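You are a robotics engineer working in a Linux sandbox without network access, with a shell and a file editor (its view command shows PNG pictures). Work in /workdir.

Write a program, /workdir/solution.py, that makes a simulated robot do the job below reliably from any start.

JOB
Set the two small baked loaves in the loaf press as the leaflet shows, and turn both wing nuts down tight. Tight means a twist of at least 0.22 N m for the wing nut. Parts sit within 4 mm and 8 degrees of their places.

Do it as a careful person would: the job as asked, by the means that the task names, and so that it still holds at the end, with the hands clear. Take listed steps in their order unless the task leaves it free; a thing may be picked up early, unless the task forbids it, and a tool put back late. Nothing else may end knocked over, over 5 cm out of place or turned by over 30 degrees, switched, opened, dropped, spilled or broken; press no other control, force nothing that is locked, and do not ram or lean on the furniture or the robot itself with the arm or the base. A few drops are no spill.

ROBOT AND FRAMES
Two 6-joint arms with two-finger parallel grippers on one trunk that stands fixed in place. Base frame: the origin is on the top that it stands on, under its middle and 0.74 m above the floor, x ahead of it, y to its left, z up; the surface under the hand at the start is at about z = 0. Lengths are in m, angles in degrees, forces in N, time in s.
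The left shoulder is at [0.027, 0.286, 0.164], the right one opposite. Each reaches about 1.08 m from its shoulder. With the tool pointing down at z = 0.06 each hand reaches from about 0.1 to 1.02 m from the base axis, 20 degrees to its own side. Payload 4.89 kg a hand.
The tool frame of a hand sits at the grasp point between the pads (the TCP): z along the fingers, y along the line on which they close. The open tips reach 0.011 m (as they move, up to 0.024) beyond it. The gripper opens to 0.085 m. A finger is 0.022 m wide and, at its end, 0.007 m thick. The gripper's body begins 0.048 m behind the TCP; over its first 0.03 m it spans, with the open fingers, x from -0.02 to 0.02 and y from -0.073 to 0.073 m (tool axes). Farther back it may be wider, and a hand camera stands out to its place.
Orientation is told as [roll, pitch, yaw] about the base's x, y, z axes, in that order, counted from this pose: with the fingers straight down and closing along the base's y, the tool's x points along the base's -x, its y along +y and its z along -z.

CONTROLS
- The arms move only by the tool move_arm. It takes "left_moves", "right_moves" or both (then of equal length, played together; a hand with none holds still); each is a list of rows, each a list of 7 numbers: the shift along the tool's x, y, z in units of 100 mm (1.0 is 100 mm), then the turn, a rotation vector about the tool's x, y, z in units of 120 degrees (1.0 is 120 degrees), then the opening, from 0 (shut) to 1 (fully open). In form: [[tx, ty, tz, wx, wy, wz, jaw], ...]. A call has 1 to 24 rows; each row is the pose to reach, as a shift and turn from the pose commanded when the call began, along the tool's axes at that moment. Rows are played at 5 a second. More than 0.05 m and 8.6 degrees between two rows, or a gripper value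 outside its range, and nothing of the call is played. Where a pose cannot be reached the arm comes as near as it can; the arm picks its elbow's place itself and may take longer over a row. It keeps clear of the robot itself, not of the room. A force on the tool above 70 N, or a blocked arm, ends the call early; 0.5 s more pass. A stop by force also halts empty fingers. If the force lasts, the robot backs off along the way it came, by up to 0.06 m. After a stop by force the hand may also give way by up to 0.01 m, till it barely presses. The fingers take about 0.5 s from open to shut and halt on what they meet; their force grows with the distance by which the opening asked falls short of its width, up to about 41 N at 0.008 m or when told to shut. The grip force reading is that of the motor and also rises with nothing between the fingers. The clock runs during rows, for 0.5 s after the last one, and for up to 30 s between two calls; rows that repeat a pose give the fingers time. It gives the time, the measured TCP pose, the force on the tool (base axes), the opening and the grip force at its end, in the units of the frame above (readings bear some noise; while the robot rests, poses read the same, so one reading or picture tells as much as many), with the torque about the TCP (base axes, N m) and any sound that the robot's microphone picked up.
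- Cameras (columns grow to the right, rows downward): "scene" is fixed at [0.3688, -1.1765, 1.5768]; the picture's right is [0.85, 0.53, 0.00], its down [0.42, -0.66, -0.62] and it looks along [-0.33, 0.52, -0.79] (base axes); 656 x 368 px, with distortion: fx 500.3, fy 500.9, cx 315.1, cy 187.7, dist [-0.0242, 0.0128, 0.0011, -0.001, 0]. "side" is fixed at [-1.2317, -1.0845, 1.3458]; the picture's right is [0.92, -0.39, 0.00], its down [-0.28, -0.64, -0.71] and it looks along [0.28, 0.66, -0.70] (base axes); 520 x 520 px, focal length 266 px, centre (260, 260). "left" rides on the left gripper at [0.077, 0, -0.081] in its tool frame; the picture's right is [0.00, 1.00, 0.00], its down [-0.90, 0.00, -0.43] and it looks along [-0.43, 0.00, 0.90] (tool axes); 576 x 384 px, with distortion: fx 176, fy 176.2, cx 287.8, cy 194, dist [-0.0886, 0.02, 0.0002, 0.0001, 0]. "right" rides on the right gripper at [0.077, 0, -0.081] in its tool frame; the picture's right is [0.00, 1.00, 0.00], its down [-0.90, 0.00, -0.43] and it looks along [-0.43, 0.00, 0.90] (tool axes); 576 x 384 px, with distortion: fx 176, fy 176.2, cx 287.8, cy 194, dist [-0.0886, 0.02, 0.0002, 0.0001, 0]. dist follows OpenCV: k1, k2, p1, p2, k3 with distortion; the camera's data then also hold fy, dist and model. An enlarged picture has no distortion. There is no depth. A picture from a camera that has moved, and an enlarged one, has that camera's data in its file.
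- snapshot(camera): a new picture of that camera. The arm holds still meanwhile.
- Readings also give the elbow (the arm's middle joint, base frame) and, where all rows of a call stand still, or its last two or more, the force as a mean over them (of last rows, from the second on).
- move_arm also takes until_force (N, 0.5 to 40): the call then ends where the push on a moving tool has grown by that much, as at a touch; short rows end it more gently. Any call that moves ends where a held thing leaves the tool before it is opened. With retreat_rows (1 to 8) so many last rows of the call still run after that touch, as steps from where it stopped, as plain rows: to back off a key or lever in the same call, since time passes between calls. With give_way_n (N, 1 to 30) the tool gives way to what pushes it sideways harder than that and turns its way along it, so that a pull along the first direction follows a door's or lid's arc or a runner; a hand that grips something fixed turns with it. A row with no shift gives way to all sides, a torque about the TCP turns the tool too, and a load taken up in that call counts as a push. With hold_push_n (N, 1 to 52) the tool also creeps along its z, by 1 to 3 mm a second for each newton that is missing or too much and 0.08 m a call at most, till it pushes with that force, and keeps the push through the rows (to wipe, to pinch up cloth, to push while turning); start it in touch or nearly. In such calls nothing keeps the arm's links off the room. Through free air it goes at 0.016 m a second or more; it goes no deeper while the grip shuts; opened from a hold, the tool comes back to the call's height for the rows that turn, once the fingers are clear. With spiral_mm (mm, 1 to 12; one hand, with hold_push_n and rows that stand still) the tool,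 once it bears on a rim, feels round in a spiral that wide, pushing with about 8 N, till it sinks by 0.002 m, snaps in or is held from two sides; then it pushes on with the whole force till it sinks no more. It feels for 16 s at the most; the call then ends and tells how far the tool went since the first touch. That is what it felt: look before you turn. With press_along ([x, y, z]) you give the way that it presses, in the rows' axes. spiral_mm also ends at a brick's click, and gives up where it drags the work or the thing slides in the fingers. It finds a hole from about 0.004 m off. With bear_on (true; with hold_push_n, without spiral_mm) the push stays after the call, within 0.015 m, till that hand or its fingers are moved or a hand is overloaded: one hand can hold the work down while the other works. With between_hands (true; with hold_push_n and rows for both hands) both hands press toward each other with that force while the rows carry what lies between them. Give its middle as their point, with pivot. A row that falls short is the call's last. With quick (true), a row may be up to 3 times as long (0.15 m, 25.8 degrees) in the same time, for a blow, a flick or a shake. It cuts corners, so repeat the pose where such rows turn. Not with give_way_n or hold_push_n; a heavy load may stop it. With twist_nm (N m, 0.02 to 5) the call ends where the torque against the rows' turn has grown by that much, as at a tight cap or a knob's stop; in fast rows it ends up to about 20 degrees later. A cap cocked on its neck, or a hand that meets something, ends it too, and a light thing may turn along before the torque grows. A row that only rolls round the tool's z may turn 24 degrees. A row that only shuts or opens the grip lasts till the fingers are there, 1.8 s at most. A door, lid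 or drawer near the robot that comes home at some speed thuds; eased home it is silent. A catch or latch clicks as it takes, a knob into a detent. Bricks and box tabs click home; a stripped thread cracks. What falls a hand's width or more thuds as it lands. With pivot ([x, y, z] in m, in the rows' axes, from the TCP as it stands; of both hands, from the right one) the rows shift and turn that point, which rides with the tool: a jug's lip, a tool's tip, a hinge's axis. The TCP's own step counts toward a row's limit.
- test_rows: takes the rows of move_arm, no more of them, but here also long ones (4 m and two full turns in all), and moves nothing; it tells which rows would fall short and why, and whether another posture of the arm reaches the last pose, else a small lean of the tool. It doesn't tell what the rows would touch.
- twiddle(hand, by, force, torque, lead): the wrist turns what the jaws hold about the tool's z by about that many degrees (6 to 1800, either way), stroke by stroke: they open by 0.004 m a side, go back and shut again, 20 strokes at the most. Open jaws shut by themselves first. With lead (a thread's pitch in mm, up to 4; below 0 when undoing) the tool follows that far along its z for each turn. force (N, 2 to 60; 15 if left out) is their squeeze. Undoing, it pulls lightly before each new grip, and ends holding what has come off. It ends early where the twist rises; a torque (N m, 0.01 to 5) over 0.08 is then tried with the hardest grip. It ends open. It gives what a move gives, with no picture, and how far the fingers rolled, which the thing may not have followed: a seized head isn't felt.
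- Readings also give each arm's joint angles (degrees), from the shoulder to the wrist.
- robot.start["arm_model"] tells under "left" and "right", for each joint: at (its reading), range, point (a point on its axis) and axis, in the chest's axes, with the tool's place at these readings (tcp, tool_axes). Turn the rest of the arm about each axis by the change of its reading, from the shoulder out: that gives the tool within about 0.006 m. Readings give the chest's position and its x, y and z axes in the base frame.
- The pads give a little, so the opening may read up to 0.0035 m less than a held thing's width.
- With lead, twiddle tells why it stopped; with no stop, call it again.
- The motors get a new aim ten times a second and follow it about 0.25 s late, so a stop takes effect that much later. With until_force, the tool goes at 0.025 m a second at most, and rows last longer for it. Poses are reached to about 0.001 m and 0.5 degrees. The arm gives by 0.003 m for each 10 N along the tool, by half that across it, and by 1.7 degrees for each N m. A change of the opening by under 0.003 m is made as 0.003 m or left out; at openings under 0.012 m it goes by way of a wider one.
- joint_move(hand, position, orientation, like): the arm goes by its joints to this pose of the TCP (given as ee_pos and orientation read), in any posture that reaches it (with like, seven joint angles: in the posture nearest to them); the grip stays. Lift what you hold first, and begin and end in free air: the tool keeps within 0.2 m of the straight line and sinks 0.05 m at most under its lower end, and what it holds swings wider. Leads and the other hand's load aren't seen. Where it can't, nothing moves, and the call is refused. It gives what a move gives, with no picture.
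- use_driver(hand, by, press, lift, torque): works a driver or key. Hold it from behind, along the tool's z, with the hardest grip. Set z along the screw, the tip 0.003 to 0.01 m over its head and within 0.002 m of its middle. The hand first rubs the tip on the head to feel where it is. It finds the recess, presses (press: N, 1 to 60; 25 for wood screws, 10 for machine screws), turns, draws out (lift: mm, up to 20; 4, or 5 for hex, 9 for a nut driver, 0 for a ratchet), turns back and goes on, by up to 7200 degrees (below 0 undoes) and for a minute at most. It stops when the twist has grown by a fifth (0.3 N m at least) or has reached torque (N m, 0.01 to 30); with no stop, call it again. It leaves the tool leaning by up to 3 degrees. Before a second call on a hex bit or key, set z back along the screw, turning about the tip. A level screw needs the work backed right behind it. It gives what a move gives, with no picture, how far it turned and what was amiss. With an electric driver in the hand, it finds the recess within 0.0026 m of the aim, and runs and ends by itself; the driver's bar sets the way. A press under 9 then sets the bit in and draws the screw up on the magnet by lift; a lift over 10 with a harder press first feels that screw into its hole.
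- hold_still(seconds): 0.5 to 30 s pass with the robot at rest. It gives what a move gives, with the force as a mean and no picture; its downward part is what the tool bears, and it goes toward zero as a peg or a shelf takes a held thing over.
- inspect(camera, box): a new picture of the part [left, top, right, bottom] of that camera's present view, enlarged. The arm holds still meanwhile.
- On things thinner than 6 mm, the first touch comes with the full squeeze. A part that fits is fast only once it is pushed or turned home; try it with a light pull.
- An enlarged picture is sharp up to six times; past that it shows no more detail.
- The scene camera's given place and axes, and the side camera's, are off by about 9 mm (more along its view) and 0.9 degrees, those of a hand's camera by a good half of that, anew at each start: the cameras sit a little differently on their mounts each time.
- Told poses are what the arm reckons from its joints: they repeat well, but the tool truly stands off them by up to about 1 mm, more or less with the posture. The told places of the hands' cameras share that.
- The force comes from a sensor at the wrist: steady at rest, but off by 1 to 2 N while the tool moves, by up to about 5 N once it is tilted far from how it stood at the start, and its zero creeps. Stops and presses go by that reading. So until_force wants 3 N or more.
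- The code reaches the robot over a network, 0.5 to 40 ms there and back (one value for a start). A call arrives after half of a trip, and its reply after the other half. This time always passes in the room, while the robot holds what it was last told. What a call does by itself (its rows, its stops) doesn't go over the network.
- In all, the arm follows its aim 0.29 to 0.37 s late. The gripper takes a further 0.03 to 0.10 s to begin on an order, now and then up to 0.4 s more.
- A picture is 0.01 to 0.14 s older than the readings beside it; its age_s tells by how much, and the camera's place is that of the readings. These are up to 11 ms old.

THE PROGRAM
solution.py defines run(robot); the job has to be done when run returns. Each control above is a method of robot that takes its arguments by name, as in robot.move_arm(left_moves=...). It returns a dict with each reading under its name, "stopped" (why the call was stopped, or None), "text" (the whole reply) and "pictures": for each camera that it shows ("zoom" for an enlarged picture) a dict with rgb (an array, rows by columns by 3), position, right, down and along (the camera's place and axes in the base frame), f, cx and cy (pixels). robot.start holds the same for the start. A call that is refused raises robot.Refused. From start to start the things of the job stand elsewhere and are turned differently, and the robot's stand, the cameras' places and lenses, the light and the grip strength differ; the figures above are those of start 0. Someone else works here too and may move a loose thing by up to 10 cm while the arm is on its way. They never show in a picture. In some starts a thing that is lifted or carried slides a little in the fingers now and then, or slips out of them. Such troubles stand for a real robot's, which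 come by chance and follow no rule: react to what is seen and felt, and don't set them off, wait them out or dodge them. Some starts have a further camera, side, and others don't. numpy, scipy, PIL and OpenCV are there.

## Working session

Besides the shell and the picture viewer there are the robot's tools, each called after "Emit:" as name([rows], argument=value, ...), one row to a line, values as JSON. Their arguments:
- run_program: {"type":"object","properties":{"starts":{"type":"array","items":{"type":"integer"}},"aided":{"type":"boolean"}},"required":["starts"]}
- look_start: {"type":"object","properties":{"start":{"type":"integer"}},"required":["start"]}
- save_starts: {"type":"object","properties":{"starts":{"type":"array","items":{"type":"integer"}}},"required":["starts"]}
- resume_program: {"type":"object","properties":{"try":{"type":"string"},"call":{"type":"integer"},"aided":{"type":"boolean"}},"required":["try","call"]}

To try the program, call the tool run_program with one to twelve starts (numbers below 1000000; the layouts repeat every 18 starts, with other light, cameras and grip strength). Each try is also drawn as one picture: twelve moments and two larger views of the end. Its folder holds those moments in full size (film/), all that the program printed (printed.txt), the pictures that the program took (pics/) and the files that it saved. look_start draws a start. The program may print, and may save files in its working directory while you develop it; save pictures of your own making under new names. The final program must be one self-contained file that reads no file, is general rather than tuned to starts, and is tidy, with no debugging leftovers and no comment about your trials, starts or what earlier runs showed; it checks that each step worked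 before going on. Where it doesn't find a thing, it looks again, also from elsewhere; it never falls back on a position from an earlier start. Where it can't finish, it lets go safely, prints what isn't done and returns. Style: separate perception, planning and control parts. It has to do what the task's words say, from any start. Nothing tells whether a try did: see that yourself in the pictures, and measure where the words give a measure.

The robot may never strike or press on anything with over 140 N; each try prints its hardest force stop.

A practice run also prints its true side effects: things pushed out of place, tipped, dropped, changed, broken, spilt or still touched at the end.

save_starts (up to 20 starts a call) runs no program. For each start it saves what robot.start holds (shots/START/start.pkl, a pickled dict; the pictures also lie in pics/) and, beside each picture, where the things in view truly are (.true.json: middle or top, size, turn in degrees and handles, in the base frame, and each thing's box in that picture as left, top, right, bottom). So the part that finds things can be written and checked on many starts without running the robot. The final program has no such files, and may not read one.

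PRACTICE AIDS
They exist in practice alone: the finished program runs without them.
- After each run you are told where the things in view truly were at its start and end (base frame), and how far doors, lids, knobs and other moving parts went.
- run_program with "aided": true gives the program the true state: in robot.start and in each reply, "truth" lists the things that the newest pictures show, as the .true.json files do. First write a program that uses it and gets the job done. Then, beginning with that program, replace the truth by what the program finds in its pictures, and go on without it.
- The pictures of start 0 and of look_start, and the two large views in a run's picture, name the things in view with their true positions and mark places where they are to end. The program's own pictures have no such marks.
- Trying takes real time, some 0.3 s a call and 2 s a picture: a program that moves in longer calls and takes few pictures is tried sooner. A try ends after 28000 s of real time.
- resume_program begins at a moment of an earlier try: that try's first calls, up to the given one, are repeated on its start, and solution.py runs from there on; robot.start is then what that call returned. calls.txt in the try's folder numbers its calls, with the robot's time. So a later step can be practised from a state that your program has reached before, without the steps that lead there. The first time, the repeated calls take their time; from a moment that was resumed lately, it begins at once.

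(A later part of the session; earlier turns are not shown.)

```bash
cd /workdir; for s in 6 0 1; do echo "=== $s"; cat runs/010_start$s/notes.txt | cut -c1-220 | head -70; done
```

```text
=== 6
   44 #40   cal [ 5.3 -1.5 -9. ] 0.78
   44 #40   cal [ 5.3 -1.5 -9. ] 0.78
   44 #40   cal [ 5.3 -1.5 -9. ] 0.78
   44 #40   cal [ 5.3 -1.5 -9. ] 0.78
   44 #40   cal [ 5.3 -1.5 -9. ] 0.78
   44 #40   cal [ 5.3 -1.5 -9. ] 0.78
   44 #40   cal [ 5.3 -1.5 -9. ] 0.78
   76 #56   cal [-3.8 -2.9  7.5] 0.75
   76 #56   cal [-3.8 -2.9  7.5] 0.75
   76 #56   cal [-3.8 -2.9  7.5] 0.75
   76 #56   cal [-3.8 -2.9  7.5] 0.75
   76 #56   cal [-3.8 -2.9  7.5] 0.75
   76 #56   cal [-3.8 -2.9  7.5] 0.75
   76 #56   cal [-3.8 -2.9  7.5] 0.75
   76 #56 SURVEYED [] [array([-3.8, -2.9,  7.5]), array([ 5.3, -1.5, -9. ])]
   76 #56 PICK mould left [470.3 333.3  38.6] cost 0.0+0.0+0.1 tilt 0/0
  100 #59   fit refit mould 0.57 seen1.00 d [ 2.1  1.4 -0.2  2.2 -2.3  0. ] err[ 1.3  1.6 -0.6] yaw-0.4 tilt3.3/0
  104 #61   feel False left [0.5 0.2 0.2] dF [ 0.  -0.2 -0.3]
  105 #63   fit refit mould 0.59 seen1.00 d [-2.1 -1.2  0.7 -1.3  1.7  0.3] err[-0.   1.1  0.2] yaw-0.1 tilt1.2/0
  105 #63   fit refit mould 0.59 seen1.00 d [-0.6  0.2  0.3 -0.1  0.6 -0.2] err[-0.3  1.3  0.5] yaw-0.3 tilt0.9/0
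  110 #66   held gap 58.0 N 41.7 F [-0.2  0.2 -1.7]
  117 #70   fit _measure_hold mould 0.59 seen0.93 d [-0.7 -0.3 -0.6 -0.9  1.1 -0.1] err[ 0.4  1.5 -0.2] yaw-0.0 tilt1.2/1
  117 #70   in hand d [-0.3 -0.7  0.6  1.1 -0.9  0.1]
  117 #70   fit _measure_host base 0.44 seen0.32 d [ 0.1  0.5  0.2 -0.1  0.   0. ] err[0.  0.7 0.9] yaw0.1 tilt0.1/0
  123 #74   fit _measure_hold mould 0.60 seen0.93 d [ 0.1 -0.1  0.3 -0.4 -0.   0.3] err[ 0.6 -0.   0.6] yaw0.3 tilt0.6/1
  123 #74   in hand d [ 0.1  0.1 -0.2 -0.3  0.2 -0.3]
  123 #74   fit _measure_host base 0.44 seen0.28 d [-0.6  0.   0.1  0.   0.   0.1] err[-0.6  0.7  1. ] yaw0.2 tilt0.1/0
  126 #76   feel False left [-0.4 -2.9  8.1] dF [ 0.1 -0.1  0. ]
  129 #78   feel False left [-1.2 -3.5  8. ] dF [-0.2  0.6  0.6]
  132 #80   feel False left [-0.5 -3.5  7.9] dF [-0.1 -0.1  1. ]
  136 #82   feel False left [ 0.6 -2.8  8.5] dF [0.  0.  0.5]
  139 #84   feel False left [ 0.6 -2.4  8.2] dF [-0.1 -0.2  0.7]
  142 #86   feel False left [-0.6 -1.7  7.8] dF [-0.3  0.1  1.2]
  145 #88   feel False left [-1.8 -2.4  7.9] dF [0.1 0.3 1. ]
  149 #90   feel False left [-2.7 -3.3  7.8] dF [0.2 0.4 1.1]
  152 #92   feel False left [-0.7 -5.2  7.8] dF [ 0.2 -0.3  0.6]
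  155 #94   feel False left [ 1.5 -3.5  8. ] dF [0.2 0.  0.6]
  158 #96   feel False left [ 1.6 -2.   7.7] dF [-0.2 -0.1  0.7]
  162 #98   feel False left [-0.6 -0.6  7.8] dF [0.2 0.2 1.3]
  165 #100   feel False left [-2.9 -2.3  7.7] dF [-0.5  0.3  0.9]
  165 #100 setback the moulds a mould does not go into its place
  172 #105 setback the moulds the left hand fell short of its aim
  174 #107 setback the moulds the left hand finds no free way
  177 #109 setback the moulds the left hand finds no free way
  180 #111 setback the moulds the left hand finds no free way
  182 #113 setback the moulds the left hand finds no free way
  185 #115 setback the moulds the left hand finds no free way
  188 #117 setback the moulds the left hand finds no free way
Traceback (most recent call last):
  File "solution.py", line 1951, in persist
    self.handler.withdraw()
    ~~~~~~~~~~~~~~~~~~~~~^^
  File "solution.py", line 1875, in withdraw
    self.put_down()
    ~~~~~~~~~~~~~^^
  File "solution.py", line 1862, in put_down
    return self.place(spot, grip, stance)
           ~~~~~~~~~~^^^^^^^^^^^^^^^^^^^^
  File "solution.py", line 1800, in place
    self._carry(tool(seat.entry + Planner.PLACE_RISE), 0.0 if thing.kind is BASE else None)
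    ~~~~~~~~~~~^^^^^^^^^^^^^^^^^^^^^^^^^^^^^^^^^^^^^^^^^^^^^^^^^^^^^^^^^^^^^^^^^^^^^^^^^^^^
  File "solution.py", line 1788, in _carry
    self.mover.travel(self.hand, target, self.held, self.in_hand, floor)
    ~~~~~~~~~~~~~~~~~^^^^^^^^^^^^^^^^^^^^^^^^^^^^^^^^^^^^^^^^^^^^^^^^^^^
  File "solution.py", line 1547, in travel
    raise Setback(f"the {hand} hand finds no free way")
<run_path>.Setback: the left hand finds no free way

The above exception was the direct cause of the following exception:

=== 0
   43 #40   cal [ 7.3 -0.5  1.5] 0.76
   43 #40   cal [-10.7  -4.5   1.1] 0.02
   43 #40   cal [ 7.3 -0.5  1.5] 0.76
   43 #40   cal [ 7.3 -0.5  1.5] 0.76
   43 #40   cal [ 7.3 -0.5  1.5] 0.76
   43 #40   cal [ 7.3 -0.5  1.5] 0.76
   43 #40   cal [ 7.3 -0.5  1.5] 0.76
   75 #56   cal [-8.4  1.5  5.7] 0.73
   75 #56   cal [-8.4  1.5  5.7] 0.73
   75 #56   cal [-8.4  1.5  5.7] 0.73
   75 #56   cal [-8.4  1.5  5.7] 0.73
   75 #56   cal [-8.4  1.5  5.7] 0.73
   75 #56   cal [-8.4  1.5  5.7] 0.73
   75 #56   cal [-8.4  1.5  5.7] 0.73
   75 #56 SURVEYED [] [array([-8.4,  1.5,  5.7]), array([ 7.3, -0.5,  1.5])]
   75 #56 PICK base left [202.   12.5  78.7] cost 0.0+0.2+0.2 tilt 10/0
  100 #59   fit refit base 0.59 seen0.69 d [-0.7 -1.1  0.2  0.1 -0.1 -0.2] err[-0.8 -0.7  1. ] yaw-0.4 tilt10.1/10
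  104 #61   feel False left [-0.2  0.6 -0.2] dF [ 0.1 -0.1 -0.1]
  105 #63   fit refit base 0.61 seen0.47 d [-0.  -0.  -0.  -0.   0.1 -0.1] err[-0.8 -0.7  1. ] yaw-0.4 tilt10.1/10
  105 #63   fit refit base 0.60 seen0.58 d [ 0.  0.  0.  0. -0.  0.] err[-0.8 -0.8  1. ] yaw-0.4 tilt10.1/10
  109 #66   held gap 65.9 N 40.3 F [  1.8  -1.1 -15. ]
  112 #69   fit _measure_hold base 0.61 seen0.43 d [-0.2  0.   0.4 -0.3 -0.2 -0.2] err[-0.7 -0.6  1.4] yaw-0.1 tilt0.5/0
  112 #69   in hand d [ 0.  -0.2 -0.4 -0.2 -0.3  0.2]
  118 #73   fit _measure_hold base 0.60 seen0.44 d [ 0.4 -0.4 -0.1 -1.3 -1.2  0. ] err[-0.5  0.5  1.7] yaw-0.3 tilt1.7/2
  118 #73   in hand d [ 0.6  0.1  0.1 -0.1  1.8 -0. ]
  121 #75   feel False left [-1.7 -1.1  6.9] dF [-1.2 -0.9  0.4]
  124 #77   feel False left [-0.4 -0.6  7.1] dF [-0.1 -0.1  1. ]
  126 #79   feel False left [-1.6  0.2  7. ] dF [-0.2  0.1  0.9]
  129 #81   feel False left [-2.1 -0.3  6.7] dF [-0.8 -0.8  0.6]
  132 #83   feel False left [-2.1 -1.3  6.7] dF [-0.4 -0.4  1.6]
  135 #85   feel False left [-1.6 -2.   6.5] dF [0.6 0.3 1. ]
  138 #87   feel False left [-0.3 -1.7  6.7] dF [-0.1  0.5  1. ]
  141 #89   feel False left [ 0.1 -0.4  6.5] dF [-0.2  0.8  2.7]
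  144 #91   feel False left [-1.1  0.8  6.6] dF [0.4 0.4 1.1]
  146 #93   feel False left [-3.3  0.   6.5] dF [0.  0.1 0. ]
  149 #95   feel False left [-2.9 -1.5  6.2] dF [ 0.  -0.2  1.9]
  152 #97   feel False left [-1.5 -2.   6.4] dF [ 0.7 -0.2  2.3]
  155 #99   feel False left [-0.3 -1.3  6.4] dF [ 0.  -0.4  1. ]
  155 #99 setback the base a base does not go into its place
  160 #104 setback the base the left hand fell short of its aim
  163 #106 setback the base the left hand finds no free way
  166 #108 setback the base the left hand finds no free way
  168 #110 setback the base the left hand finds no free way
  171 #112 setback the base the left hand finds no free way
  174 #114 setback the base the left hand finds no free way
  177 #116 setback the base the left hand finds no free way
Traceback (most recent call last):
  File "solution.py", line 1951, in persist
    self.handler.withdraw()
    ~~~~~~~~~~~~~~~~~~~~~^^
  File "solution.py", line 1875, in withdraw
    self.put_down()
    ~~~~~~~~~~~~~^^
  File "solution.py", line 1862, in put_down
    return self.place(spot, grip, stance)
           ~~~~~~~~~~^^^^^^^^^^^^^^^^^^^^
  File "solution.py", line 1800, in place
    self._carry(tool(seat.entry + Planner.PLACE_RISE), 0.0 if thing.kind is BASE else None)
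    ~~~~~~~~~~~^^^^^^^^^^^^^^^^^^^^^^^^^^^^^^^^^^^^^^^^^^^^^^^^^^^^^^^^^^^^^^^^^^^^^^^^^^^^
  File "solution.py", line 1788, in _carry
    self.mover.travel(self.hand, target, self.held, self.in_hand, floor)
    ~~~~~~~~~~~~~~~~~^^^^^^^^^^^^^^^^^^^^^^^^^^^^^^^^^^^^^^^^^^^^^^^^^^^
  File "solution.py", line 1547, in travel
    raise Setback(f"the {hand} hand finds no free way")
<run_path>.Setback: the left hand finds no free way

The above exception was the direct cause of the following exception:

Traceback (most recent call last):
  File "solution.py", line 2074, in run
=== 1
   43 #40   cal [-1.3 -0.7  0.6] 0.79
   43 #40   cal [-1.3 -0.7  0.6] 0.79
   43 #40   cal [-1.3 -0.7  0.6] 0.79
   43 #40   cal [-1.3 -0.7  0.6] 0.79
   43 #40   cal [-1.3 -0.7  0.6] 0.79
   43 #40   cal [-1.3 -0.7  0.6] 0.79
   43 #40   cal [-1.3 -0.7  0.6] 0.79
   75 #56   cal [-3.   1.4 -5.2] 0.68
   75 #56   cal [-3.   1.4 -5.2] 0.68
   75 #56   cal [-3.   1.4 -5.2] 0.68
   75 #56   cal [-3.   1.4 -5.2] 0.68
   75 #56   cal [-3.   1.4 -5.2] 0.68
   75 #56   cal [-3.   1.4 -5.2] 0.68
   75 #56   cal [-3.   1.4 -5.2] 0.68
   75 #56 SURVEYED [] [array([-3. ,  1.4, -5.2]), array([-1.3, -0.7,  0.6])]
   75 #56 PICK base left [217.8  41.2  79.3] cost 0.0+0.1+0.1 tilt 1/0
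  100 #59   fit refit base 0.53 seen0.68 d [-0.5 -0.   0.2  0.1 -0.4 -0. ] err[-1.2  0.1  1.5] yaw-0.1 tilt1.5/1
  104 #61   feel False left [ 0.7 -0.  -0.2] dF [-0.1  0.6 -0.6]
  105 #63   fit refit base 0.61 seen0.45 d [ 0.6 -0.1  0.3  0.   0.2  0. ] err[-0.4 -0.   1.8] yaw-0.1 tilt1.3/1
  105 #63   fit refit base 0.55 seen0.57 d [-0.2  0.  -0.  -0.1  0.1 -0. ] err[-0.5  0.1  1.7] yaw-0.1 tilt1.2/1
  109 #66   held gap 66.0 N 33.7 F [  0.   -0.6 -15.1]
  115 #69   fit _measure_hold base 0.57 seen0.42 d [ 0.2  0.3 -0.1 -0.1 -0.3  0.1] err[0.1 0.1 1.5] yaw0.4 tilt0.4/0
  115 #69   in hand d [ 0.2  0.3  0.1 -0.3 -0.2 -0.1]
  117 #72   fit _measure_hold base 0.57 seen0.42 d [-0. -0. -0.  0.  0. -0.] err[0.7 0.5 1.4] yaw0.4 tilt0.2/0
  117 #72   in hand d [ 0. -0.  0.  0.  0.  0.]
  120 #74   feel True left [-0.4  0.1  3. ] dF [-0.1  0.3  1.5]
  123 #78   fit refit base 0.52 seen0.63 d [ 0.1  0.1  1.5  0.2  0.1 -0.1] err[0.3 0.4 1.4] yaw0.4 tilt0.1/0
  123 #78 PICK mould left [382.6 362.8  38.5] cost 0.0+0.0+0.1 tilt 0/0
  133 #82   fit refit mould 0.62 seen1.00 d [ 3.6  1.1 -0.3  0.9 -3.9  0.2] err[ 2.3  1.5 -0.8] yaw-0.0 tilt4.0/0
  137 #84   feel False left [ 0.4 -0.1  0.7] dF [ 0.2  0.2 -0.4]
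  138 #86   fit refit mould 0.66 seen1.00 d [-3.3 -2.   0.6 -1.2  3.2 -0.3] err[ 0.6  0.1 -0.2] yaw-0.4 tilt0.6/0
  138 #86   fit refit mould 0.63 seen1.00 d [-0.   0.1 -0.  -0.1  0.4  0.1] err[ 0.7  0.3 -0.2] yaw-0.2 tilt0.3/0
  142 #89   held gap 58.1 N 33.7 F [ 0.1 -0.1 -1.7]
  152 #93   fit _measure_hold mould 0.58 seen0.85 d [ 0.   0.4 -0.5 -1.   0.1 -0.3] err[ 0.2  0.9 -0.3] yaw-0.1 tilt1.0/0
  152 #93   in hand d [ 0.4  0.1  0.5  0.3 -1.   0.3]
  152 #93   fit _measure_host base 0.41 seen0.28 d [-2.1  0.   0.   0.  -0.1 -0.9] err[-2.   0.4  1.5] yaw-0.5 tilt0.1/0
  154 #96   fit _measure_hold mould 0.62 seen0.80 d [ 0.5 -0.1  1.2 -0.7  0.1  0.8] err[0.7 0.7 1.3] yaw0.3 tilt0.6/1
  154 #96   in hand d [-0.2  0.4 -1.2  0.1 -0.7 -0.8]
  154 #96   fit _measure_host base 0.63 seen0.14 d [ 1.8  0.1  0.  -0.  -0.1  0.7] err[-0.3  0.5  1.5] yaw0.1 tilt0.0/0
  157 #98   feel True left [0.3 0.  3.1] dF [0.7 0.1 1.4]
  161 #102   fit check_seat mould 0.67 seen0.93 d [-0.5  0.9 -0.4  0.3 -0.1 -0.4] err[-0.   0.9  0.6] yaw-0.1 tilt0.3/0
  161 #102 PICK mould left [490.9 323.4  38.5] cost 0.0+0.0+0.2 tilt 0/0
  165 #105   fit refit mould 0.55 seen1.00 d [ 1.8 -1.6 -0.4 -1.5 -2.5 -0.1] err[ 1.6 -0.4 -0.9] yaw0.1 tilt3.1/0
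  170 #107   feel False left [ 0.2 -0.1  0.7] dF [ 0.  -0.2 -0.3]
  171 #109   fit refit mould 0.60 seen1.00 d [-2.2  1.7  0.9  1.5  2.1  0.2] err[0.3 0.5 0. ] yaw0.3 tilt0.5/0
  171 #109   fit refit mould 0.58 seen1.00 d [-0.7  0.6  0.6  0.5  0.9  0. ] err[0.1 0.9 0.6] yaw0.4 tilt0.5/0
  175 #112   held gap 58.1 N 33.6 F [-0.1 -0.3 -1.4]
  182 #116   fit _measure_hold mould 0.58 seen0.81 d [-0.  -0.9 -1.  -1.2  0.4 -0.2] err[0.4 0.3 0.5] yaw0.0 tilt1.1/0
  182 #116   in hand d [-0.9 -0.1  1.   0.6 -1.1  0.2]
  182 #116   fit _measure_host base 0.30 seen0.15 d [ 0.1  2.4  0.  -0.  -0.  -0.9] err[-0.3  2.9  1.5] yaw-0.7 tilt0.1/0
  188 #120   fit _measure_hold mould 0.63 seen0.84 d [-0.1  0.  -0.2 -0.7  0.5  0.3] err[ 0. -0.  0.] yaw0.0 tilt0.9/1
  188 #120   in hand d [-0.1  0.   0.2 -0.8  0.1 -0.3]
  188 #120   fit _measure_host base 0.58 seen0.32 d [ 0.6 -0.4 -0.1  0.  -0.   0.3] err[0.3 0.1 1.4] yaw0.4 tilt0.1/0
  191 #122   feel False left [-2.9 -1.6  6.1] dF [-0.6  0.1  2.3]
  194 #124   feel True left [-1.6 -1.2  6.3] dF [-0.1 -0.1  1.9]
  197 #126   feel True left [-2.6 -1.   6.5] dF [-0.2 -0.1 -0.2]
  199 #128   feel True left [-3.6 -0.7  6.3] dF [0.  0.  0.3]
  202 #130   feel True left [-3.7 -1.8  6. ] dF [ 0.1 -0.4  1.4]
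  204 #132   feel True left [-3.1 -2.   6. ] dF [-0.5 -0.2  1.7]
  207 #134   feel True left [-2.4 -1.7  5.9] dF [ 0.  -0.1  1.7]
  209 #136   feel True left [-2.1 -0.6  6. ] dF [ 0.1 -0.6  1.5]
  212 #138   feel True left [-3.1  0.   5.9] dF [ 0.1 -0.3  1.8]
  214 #140   feel True left [-4.5 -0.7  6. ] dF [-0.4  0.4  1.7]
  217 #142   feel True left [-4.6 -1.8  6. ] dF [-0.5 -0.4  1.1]
  219 #144   feel True left [-3.3 -2.2  5.8] dF [-0.1  0.2  1.8]
  222 #146   feel True left [-1.3 -1.9  5.9] dF [-0.4 -0.1  1.3]
  222 #146 setback the moulds a mould does not go into its place
  227 #151 setback the moulds the left hand fell short of its aim
  230 #153 setback the moulds the left hand finds no free way
  232 #155 setback the moulds the left hand finds no free way
```

```bash
cd /workdir; wc -l src/*; cat src/a_*.py src/d_*.py src/f_*.py src/l_*.py
```

```text
  127 src/a_geometry.py
  308 src/b_edges.py
   98 src/c_shapes.py
   93 src/d_kinds.py
  216 src/e_finder.py
   32 src/f_scene.py
  108 src/l_grips.py
   92 src/m_kinematics.py
   89 src/n_room.py
   28 src/o_paths.py
  214 src/p_planner.py
  123 src/s_arms.py
   38 src/t_mover.py
  121 src/u_surveyor.py
  188 src/v_handler.py
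   44 src/w_screwing.py
   94 src/x_job.py
 2013 total
import collections
import functools
import itertools
from dataclasses import dataclass, field

import cv2
import numpy as np
from scipy import ndimage
from scipy.linalg import block_diag
from scipy.spatial import ConvexHull
from scipy.spatial.transform import Rotation

# ======================================================================================
# Geometry. Poses are 4 x 4 matrices, lengths are in metres and angles in degrees.
# ======================================================================================

MM = 0.001
EX, EY, EZ = np.eye(3)
HANDS = ("left", "right")
DOWN = np.diag([-1.0, 1.0, -1.0, 1.0])  # the tool with its fingers straight down
FULL_OPENING = 0.085
ROW_STEP, ROW_TURN = 0.04, 8.0


def unit(v):
    v = np.asarray(v, float)
    return v / np.maximum(np.linalg.norm(v, axis=-1, keepdims=True), 1e-12)


def pose(rotation=None, position=(0, 0, 0)):
    T = np.eye(4)
    if rotation is not None:
        T[:3, :3] = rotation
    T[:3, 3] = position
    return T


def shift(x=0.0, y=0.0, z=0.0):
    return pose(None, (x, y, z))


def spin(vector):
    """Rotation matrix of a rotation vector in radians."""
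    return cv2.Rodrigues(np.asarray(vector, float))[0]


def turn(axis, degrees):
    return pose(spin(unit(axis) * np.radians(degrees)))


def rotation_vector(R):
    return Rotation.from_matrix(R[:3, :3]).as_rotvec()


def inverse(T):
    return pose(T[:3, :3].T, -T[:3, :3].T @ T[:3, 3])


def transform(T, points):
    return np.asarray(points) @ T[:3, :3].T + T[:3, 3]


def moved(T, offset):
    return pose(T[:3, :3], T[:3, 3] + offset)


def nudged(T, step):
    """The pose shifted by step[:3] and turned about its own origin by step[3:] (radians)."""
    return pose(spin(step[3:]) @ T[:3, :3], T[:3, 3] + step[:3])


def difference(A, B):
    """The step that nudges pose B onto pose A."""
    return np.r_[A[:3, 3] - B[:3, 3], rotation_vector(A[:3, :3] @ B[:3, :3].T)]


def distance(A, B):
    return float(np.linalg.norm(A[:3, 3] - B[:3, 3]))


def angle(a, b):
    return np.degrees(np.arccos(np.clip(unit(a) @ unit(b), -1, 1)))


def turn_between(A, B):
    return np.degrees(np.linalg.norm(difference(A, B)[3:]))


def aligning(a, b):
    """The smallest rotation that takes direction a to direction b."""
    axis = np.cross(unit(a), unit(b))
    if np.linalg.norm(axis) < 1e-9:
        axis = np.cross(a, EX + 0.3 * EY)
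    return turn(axis, angle(a, b))


def heading(direction):
    return np.degrees(np.arctan2(direction[1], direction[0]))


def string_of_balls(first, last, radius, count):
    """Rows of x, y, z and radius: balls evenly spaced from one centre to another."""
    return np.c_[np.linspace(first, last, count), np.full(count, radius)]


def blend(A, B, shares):
    """Poses at the given shares of the straight way from A to B."""
    step = difference(B, A)
    return np.array([nudged(A, share * step) for share in shares])


class Solid:
    """A box with rounded upright edges, for keeping clear of; fully rounded it is a cylinder."""

    def __init__(self, frame, half, radius=0.0, margin=0.0):
        self.frame, self.half, self.radius, self.margin = frame, np.array(half, float), radius, margin
        extent = np.abs(frame[:3, :3]) @ self.half + margin
        self.low, self.high = frame[:3, 3] - extent, frame[:3, 3] + extent

    def at(self, T, margin=0.0):
        return Solid(T @ self.frame, self.half, self.radius, self.margin + margin)

    def distances(self, points):
        x, y, z = (np.abs((points - self.frame[:3, 3]) @ self.frame[:3, :3]) - self.half).T
        x, y = x + self.radius, y + self.radius
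        side = np.hypot(np.maximum(x, 0), np.maximum(y, 0)) + np.minimum(np.maximum(x, y), 0) - self.radius
        return np.hypot(np.maximum(side, 0), np.maximum(z, 0)) + np.minimum(np.maximum(side, z), 0) - self.margin


def box_solid(length, width, bottom, top, x=0.0, y=0.0, radius=0.0):
    return Solid(shift(x * MM, y * MM, (bottom + top) / 2 * MM), MM * np.array([length, width, top - bottom]) / 2, radius * MM)


def drum_solid(diameter, bottom, top, x=0.0):
    return box_solid(diameter, diameter, bottom, top, x, radius=diameter / 2)


@dataclass
class Rest:
    """A way in which a part can lie on a level floor."""
    tip: np.ndarray         # its turn from upright
    period: float           # the turn about the vertical that brings it to the same look
    usual: bool = True
    rolls: bool = False     # whether it may also have rolled about its own z
    raised: float = 0.0     # the height of a holder under it


@dataclass
class Kind:
    name: str
    count: int
    material: str
    shape: Shape
    solids: list
    rests: list
    turns: int              # how many turns about its z leave it looking the same
    flips: bool = False     # whether it is the same upside down
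    yaw_step: float = 15.0  # how finely its turn has to be guessed before a fit
    walls: Shape = None     # what hides other things, if it is hollow

    def __post_init__(self):
        corners = self.shape.corners
        self.middle = (corners.min(0) + corners.max(0)) / 2
        self.radius = np.linalg.norm(corners - self.middle, axis=1).max()
        self.skin = np.vstack([corners, self.shape.samples[:, :3]])
        flips = [np.eye(4), shift(z=2 * self.middle[2]) @ turn(EX, 180)][:1 + self.flips]
        self.symmetries = np.array([turn(EZ, 360 * k / self.turns) @ flip for flip in flips for k in range(self.turns)])

    def lying(self, rest, yaw):
        """Its pose in a rest with its middle at the origin."""
        return turn(EZ, yaw) @ rest.tip @ shift(*-self.middle)


UPRIGHT = np.eye(4)
BASE = Kind("base", 1, "blue", base_shape(),
            [box_solid(290, 100, 0, 22)] + [drum_solid(*size, x) for x in (-STUD_X, STUD_X)
                                            for size in ((15, 18, SHOULDER_Z), (8, SHOULDER_Z, STUD_TOP_Z))],
            [Rest(UPRIGHT, 180)], turns=2, yaw_step=3)
BAR = Kind("bar", 1, "wood", bar_shape(), [box_solid(284, 32, 0, 14)],
           [Rest(UPRIGHT, 180), Rest(turn(EX, 90), 180, usual=False)], turns=2, flips=True, yaw_step=2)
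MOULD = Kind("mould", 2, "grey", mould_shape(),
             [box_solid(91.5, 2.5, 0, 54, y=y) for y in (-27.5, 27.5)]
             + [box_solid(2.5, 57.5, 0, 54, x=x) for x in (-44.5, 44.5)] + [box_solid(91.5, 57.5, 0, 3)],
             [Rest(UPRIGHT, 180), Rest(turn(EX, 90), 360, usual=False), Rest(turn(EY, 90), 360, usual=False),
              Rest(turn(EX, 180), 180, usual=False)], turns=2, yaw_step=7.5, walls=mould_walls())
PLATE = Kind("plate", 2, "grey", plate_shape(), [box_solid(83, 49, 0, 8), drum_solid(16, 8, 29)],
             [Rest(UPRIGHT, 180), Rest(turn(EX, 131), 360, usual=False), Rest(turn(EY, 149), 360, usual=False)],
             turns=2, yaw_step=7.5)
LOAF = Kind("loaf", 2, "crust", Shape(3 * MM).add_solid(block(81, 47, 0, 40, inset=5.5), 5.5 * MM, creases=False),
            [box_solid(82, 48, 0, 40, radius=5)],
            [Rest(UPRIGHT, 180), Rest(turn(EX, 90), 180, usual=False), Rest(turn(EY, 90), 180, usual=False)],
            turns=2, flips=True, yaw_step=7.5)
SPACER = Kind("spacer", 2, "wood", tube_shape(32, 17.3, 30, 2.5 * MM), [drum_solid(32, 0, 30)],
              [Rest(UPRIGHT, 0), Rest(turn(EX, 90), 180, rolls=True)], turns=24, flips=True, yaw_step=22.5)
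WASHER = Kind("washer", 2, "grey", tube_shape(24, 8.8, 4, 2 * MM), [drum_solid(24, 0, 4)],
              [Rest(UPRIGHT, 0, raised=8 * MM), Rest(UPRIGHT, 0)], turns=24, flips=True)
NUT = Kind("wing nut", 2, "grey", nut_shape(), [drum_solid(17, 0, 12), box_solid(42, 3.7, 4, 21)],
           [Rest(UPRIGHT, 180), Rest(turn(EX, 90), 360, rolls=True), Rest(turn(EX, 130), 360, usual=False)],
           turns=2, yaw_step=20)
KINDS = (BASE, BAR, MOULD, PLATE, LOAF, SPACER, WASHER, NUT)

BOARD_SHAPE = Shape(12 * MM).add_solid(block(680, 310, 0, 12, inset=1), 1 * MM, creases=False)
BOARD_SOLID = box_solid(680, 310, 0, 12)
LEAFLET_SHAPE = Shape(12 * MM).add_solid(block(420, 326, -0.5, 0.5, y=163), creases=False)
LEAFLET_SOLID = box_solid(424, 332, -150, 4, y=163)
LEAFLET_BEHIND_BOARD = shift(y=0.164) @ turn(EX, 54)


@dataclass(eq=False)
class Thing:
    kind: Kind
    pose: np.ndarray
    placed: bool = False

    @property
    def middle(self):
        return transform(self.pose, self.kind.middle)

    def solids(self, margin=0.0):
        return [solid.at(self.pose, margin) for solid in self.kind.solids]


class Scene:
    """What is known of the work place: the robot's stand, the board, the leaflet and the parts."""
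    REGION = (0.05, 0.64, -0.5, 0.54)
    SURROUNDINGS = [drum_solid(100, 0, 1200),                    # the robot's mast
                    box_solid(2000, 800, 0, 200, y=1050),        # the counter to the left, with its things
                    box_solid(400, 3000, 0, 1200, x=1050)]       # the wall ahead

    def __init__(self, feet):
        self.fixtures = self.SURROUNDINGS + [drum_solid(165, 0, 100).at(shift(*foot[:2])) for foot in feet]
        self.board = self.leaflet = None
        self.things = []

    def of_kind(self, kind):
        return [thing for thing in self.things if thing.kind is kind]

    def solids(self, without=(), board=True):
        solids = self.fixtures + [solid for thing in self.things if thing not in without for solid in thing.solids()]
        if self.board is not None:
            solids += [LEAFLET_SOLID.at(self.leaflet)] + [BOARD_SOLID.at(self.board)] * board
        return solids

    def fitted(self, thing, views, guess, reach, hold):
        """A fit of a part's pose that leaves out the edges which other parts hide."""
        for view in views:
            view.blockers = [(near.kind.walls or near.kind.shape, near.pose) for near in self.things
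                             if near is not thing and distance(near.pose, guess) < near.kind.radius + thing.kind.radius + 0.1]
        return fit_shape(thing.kind.shape, guess, views, reach, hold)

    def ground(self):
        return Ground([BOARD_SOLID.at(self.board)])


# ======================================================================================
# Planning: how each part is held, and where it belongs
# ======================================================================================

def finger_reach(gap):
    """How far the finger tips stand beyond the TCP at an opening."""
    return np.sqrt(0.0575 ** 2 - (gap / 2 - 0.0057) ** 2) - 0.033


@dataclass
class Grip:
    tool: np.ndarray  # the pose of the tool in the part's frame
    width: float
    cost: float = 0.0

    @property
    def lowest(self):
        """The height of the shut finger tips' lowest corner in the part's frame."""
        reach = finger_reach(self.width)
        return transform(self.tool, [(x, y * self.width, reach) for x in (-11 * MM, 11 * MM) for y in (-0.5, 0.5)])[:, 2].min()


def grips(width, height, inset, leans, across=(90,), along=0, cost=0.0):
    """Grips whose finger tips reach an inset past a point of the part, with the camera on either side.

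    The jaws close at the angles `across` to the part's length, and the tool leans about that line.
    """
    tips = shift(z=inset * MM - finger_reach(width * MM))
    return [Grip(shift(along * MM, 0, height * MM) @ turn(EZ, way - 90) @ turn(EY, lean) @ DOWN @ turn(EZ, side) @ tips,
                 width * MM, cost + 0.3 * (side > 0 and lean > 0))
            for way in across for lean in leans for side in (0, 180)]


GRIPS = {
    "base": grips(66, 20, 1.7, [0]),
    "mould": grips(57.5, 43, 10, [0, 15, 30]) + grips(57.5, 43, 10, [0, 15, 30], along=20, cost=0.6),
    "loaf": grips(47, 33, 8, [0]) + grips(47, 33, 8, [15, 30], cost=0.5),
    "plate": grips(16, 22, 8, [0, 20, 35], across=(90,)) + grips(16, 22, 8, [0, 20, 35], across=(0, 30, 60, 120, 150), cost=0.3),
    "spacer": grips(32, 20, 8, [0, 15, 30, 45, 60, 75, 90]),
    "bar": grips(32, 8, 5, [0], along=-20)[:1] + grips(32, 8, 5, [0, 15, 30], cost=1.0),
    "washer": grips(24, 2, 4.5, [0]) + grips(24, 2, 1.7, [0], cost=1.0) + grips(24, 2, 3.5, [15], cost=1.0),
    "wing nut": (grips(42, 16.8, 10.8, [0], across=(0,)) + grips(42, 16.8, 8, [20, 35], across=(0,))
                 + grips(42, 16.8, 8.1, [90], across=(0,)) + grips(42, 13.8, 5.4, [75], across=(0,))
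                 + grips(42, 11, 3, [60], across=(0,), cost=0.5) + grips(42, 10, 0.5, [45], across=(0,), cost=1.5)),
}
SCREWING_GRIP = GRIPS["wing nut"][0]


@dataclass(eq=False)
class Seat:
    """The place of a part on the part that carries it. Heights count up from that place."""
    kind: Kind
    host: Thing
    offset: np.ndarray
    entry: float                    # the height at which the part first meets its guide
    release: float = 0.0            # the height at which it is let go
    finger_floor: float = -np.inf   # the height below which the finger tips find no room
    firm: bool = True               # whether it may be pressed into place
    any_turn: bool = False          # whether the part's turn about its own z is of no matter
    ways: np.ndarray = None         # its allowed poses there, if not the upright ones
    thing: Thing = None             # the part that has been put there

    @property
    def pose(self):
        return self.offset if self.host is None else self.host.pose @ self.offset

    @property
    def variants(self):
        """All the poses, in the seat's frame, in which the part is rightly placed."""
        if self.ways is not None:
            return self.ways
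        if self.any_turn and self.kind.turns < 24:
            return np.array([turn(EZ, yaw) for yaw in range(0, 360, 15)])
        return self.kind.symmetries

    def release_height(self, grip):
        return max(self.release, self.finger_floor - grip.lowest)


def mould_seat(base, side):
    return Seat(MOULD, base, shift(side * SEAT_X * MM, 0, SEAT_Z * MM), entry=4 * MM)


def loaf_seat(mould):
    return Seat(LOAF, mould, shift(z=3 * MM), entry=51 * MM, finger_floor=53 * MM, firm=False)


def plate_seat(mould):
    return Seat(PLATE, mould, shift(z=43 * MM), entry=11 * MM, release=2 * MM, firm=False)


def spacer_seat(plate):
    return Seat(SPACER, plate, shift(z=8 * MM), entry=21 * MM, release=2.5 * MM, firm=False, any_turn=True)


def bar_seat(base):
    return Seat(BAR, base, shift(z=SHOULDER_Z * MM), entry=(STUD_TOP_Z - SHOULDER_Z) * MM)


def washer_seat(base, side):
    return Seat(WASHER, base, shift(side * STUD_X * MM, 0, 114 * MM), entry=(STUD_TOP_Z - 114) * MM, finger_floor=1.5 * MM, any_turn=True)


def nut_seat(base, side):
    """Where a wing nut rests on the first thread of a stud, before it is turned."""
    return Seat(NUT, base, shift(side * STUD_X * MM, 0, 125 * MM), entry=(STUD_TOP_Z - 125) * MM, release=1.5 * MM, any_turn=True)
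```

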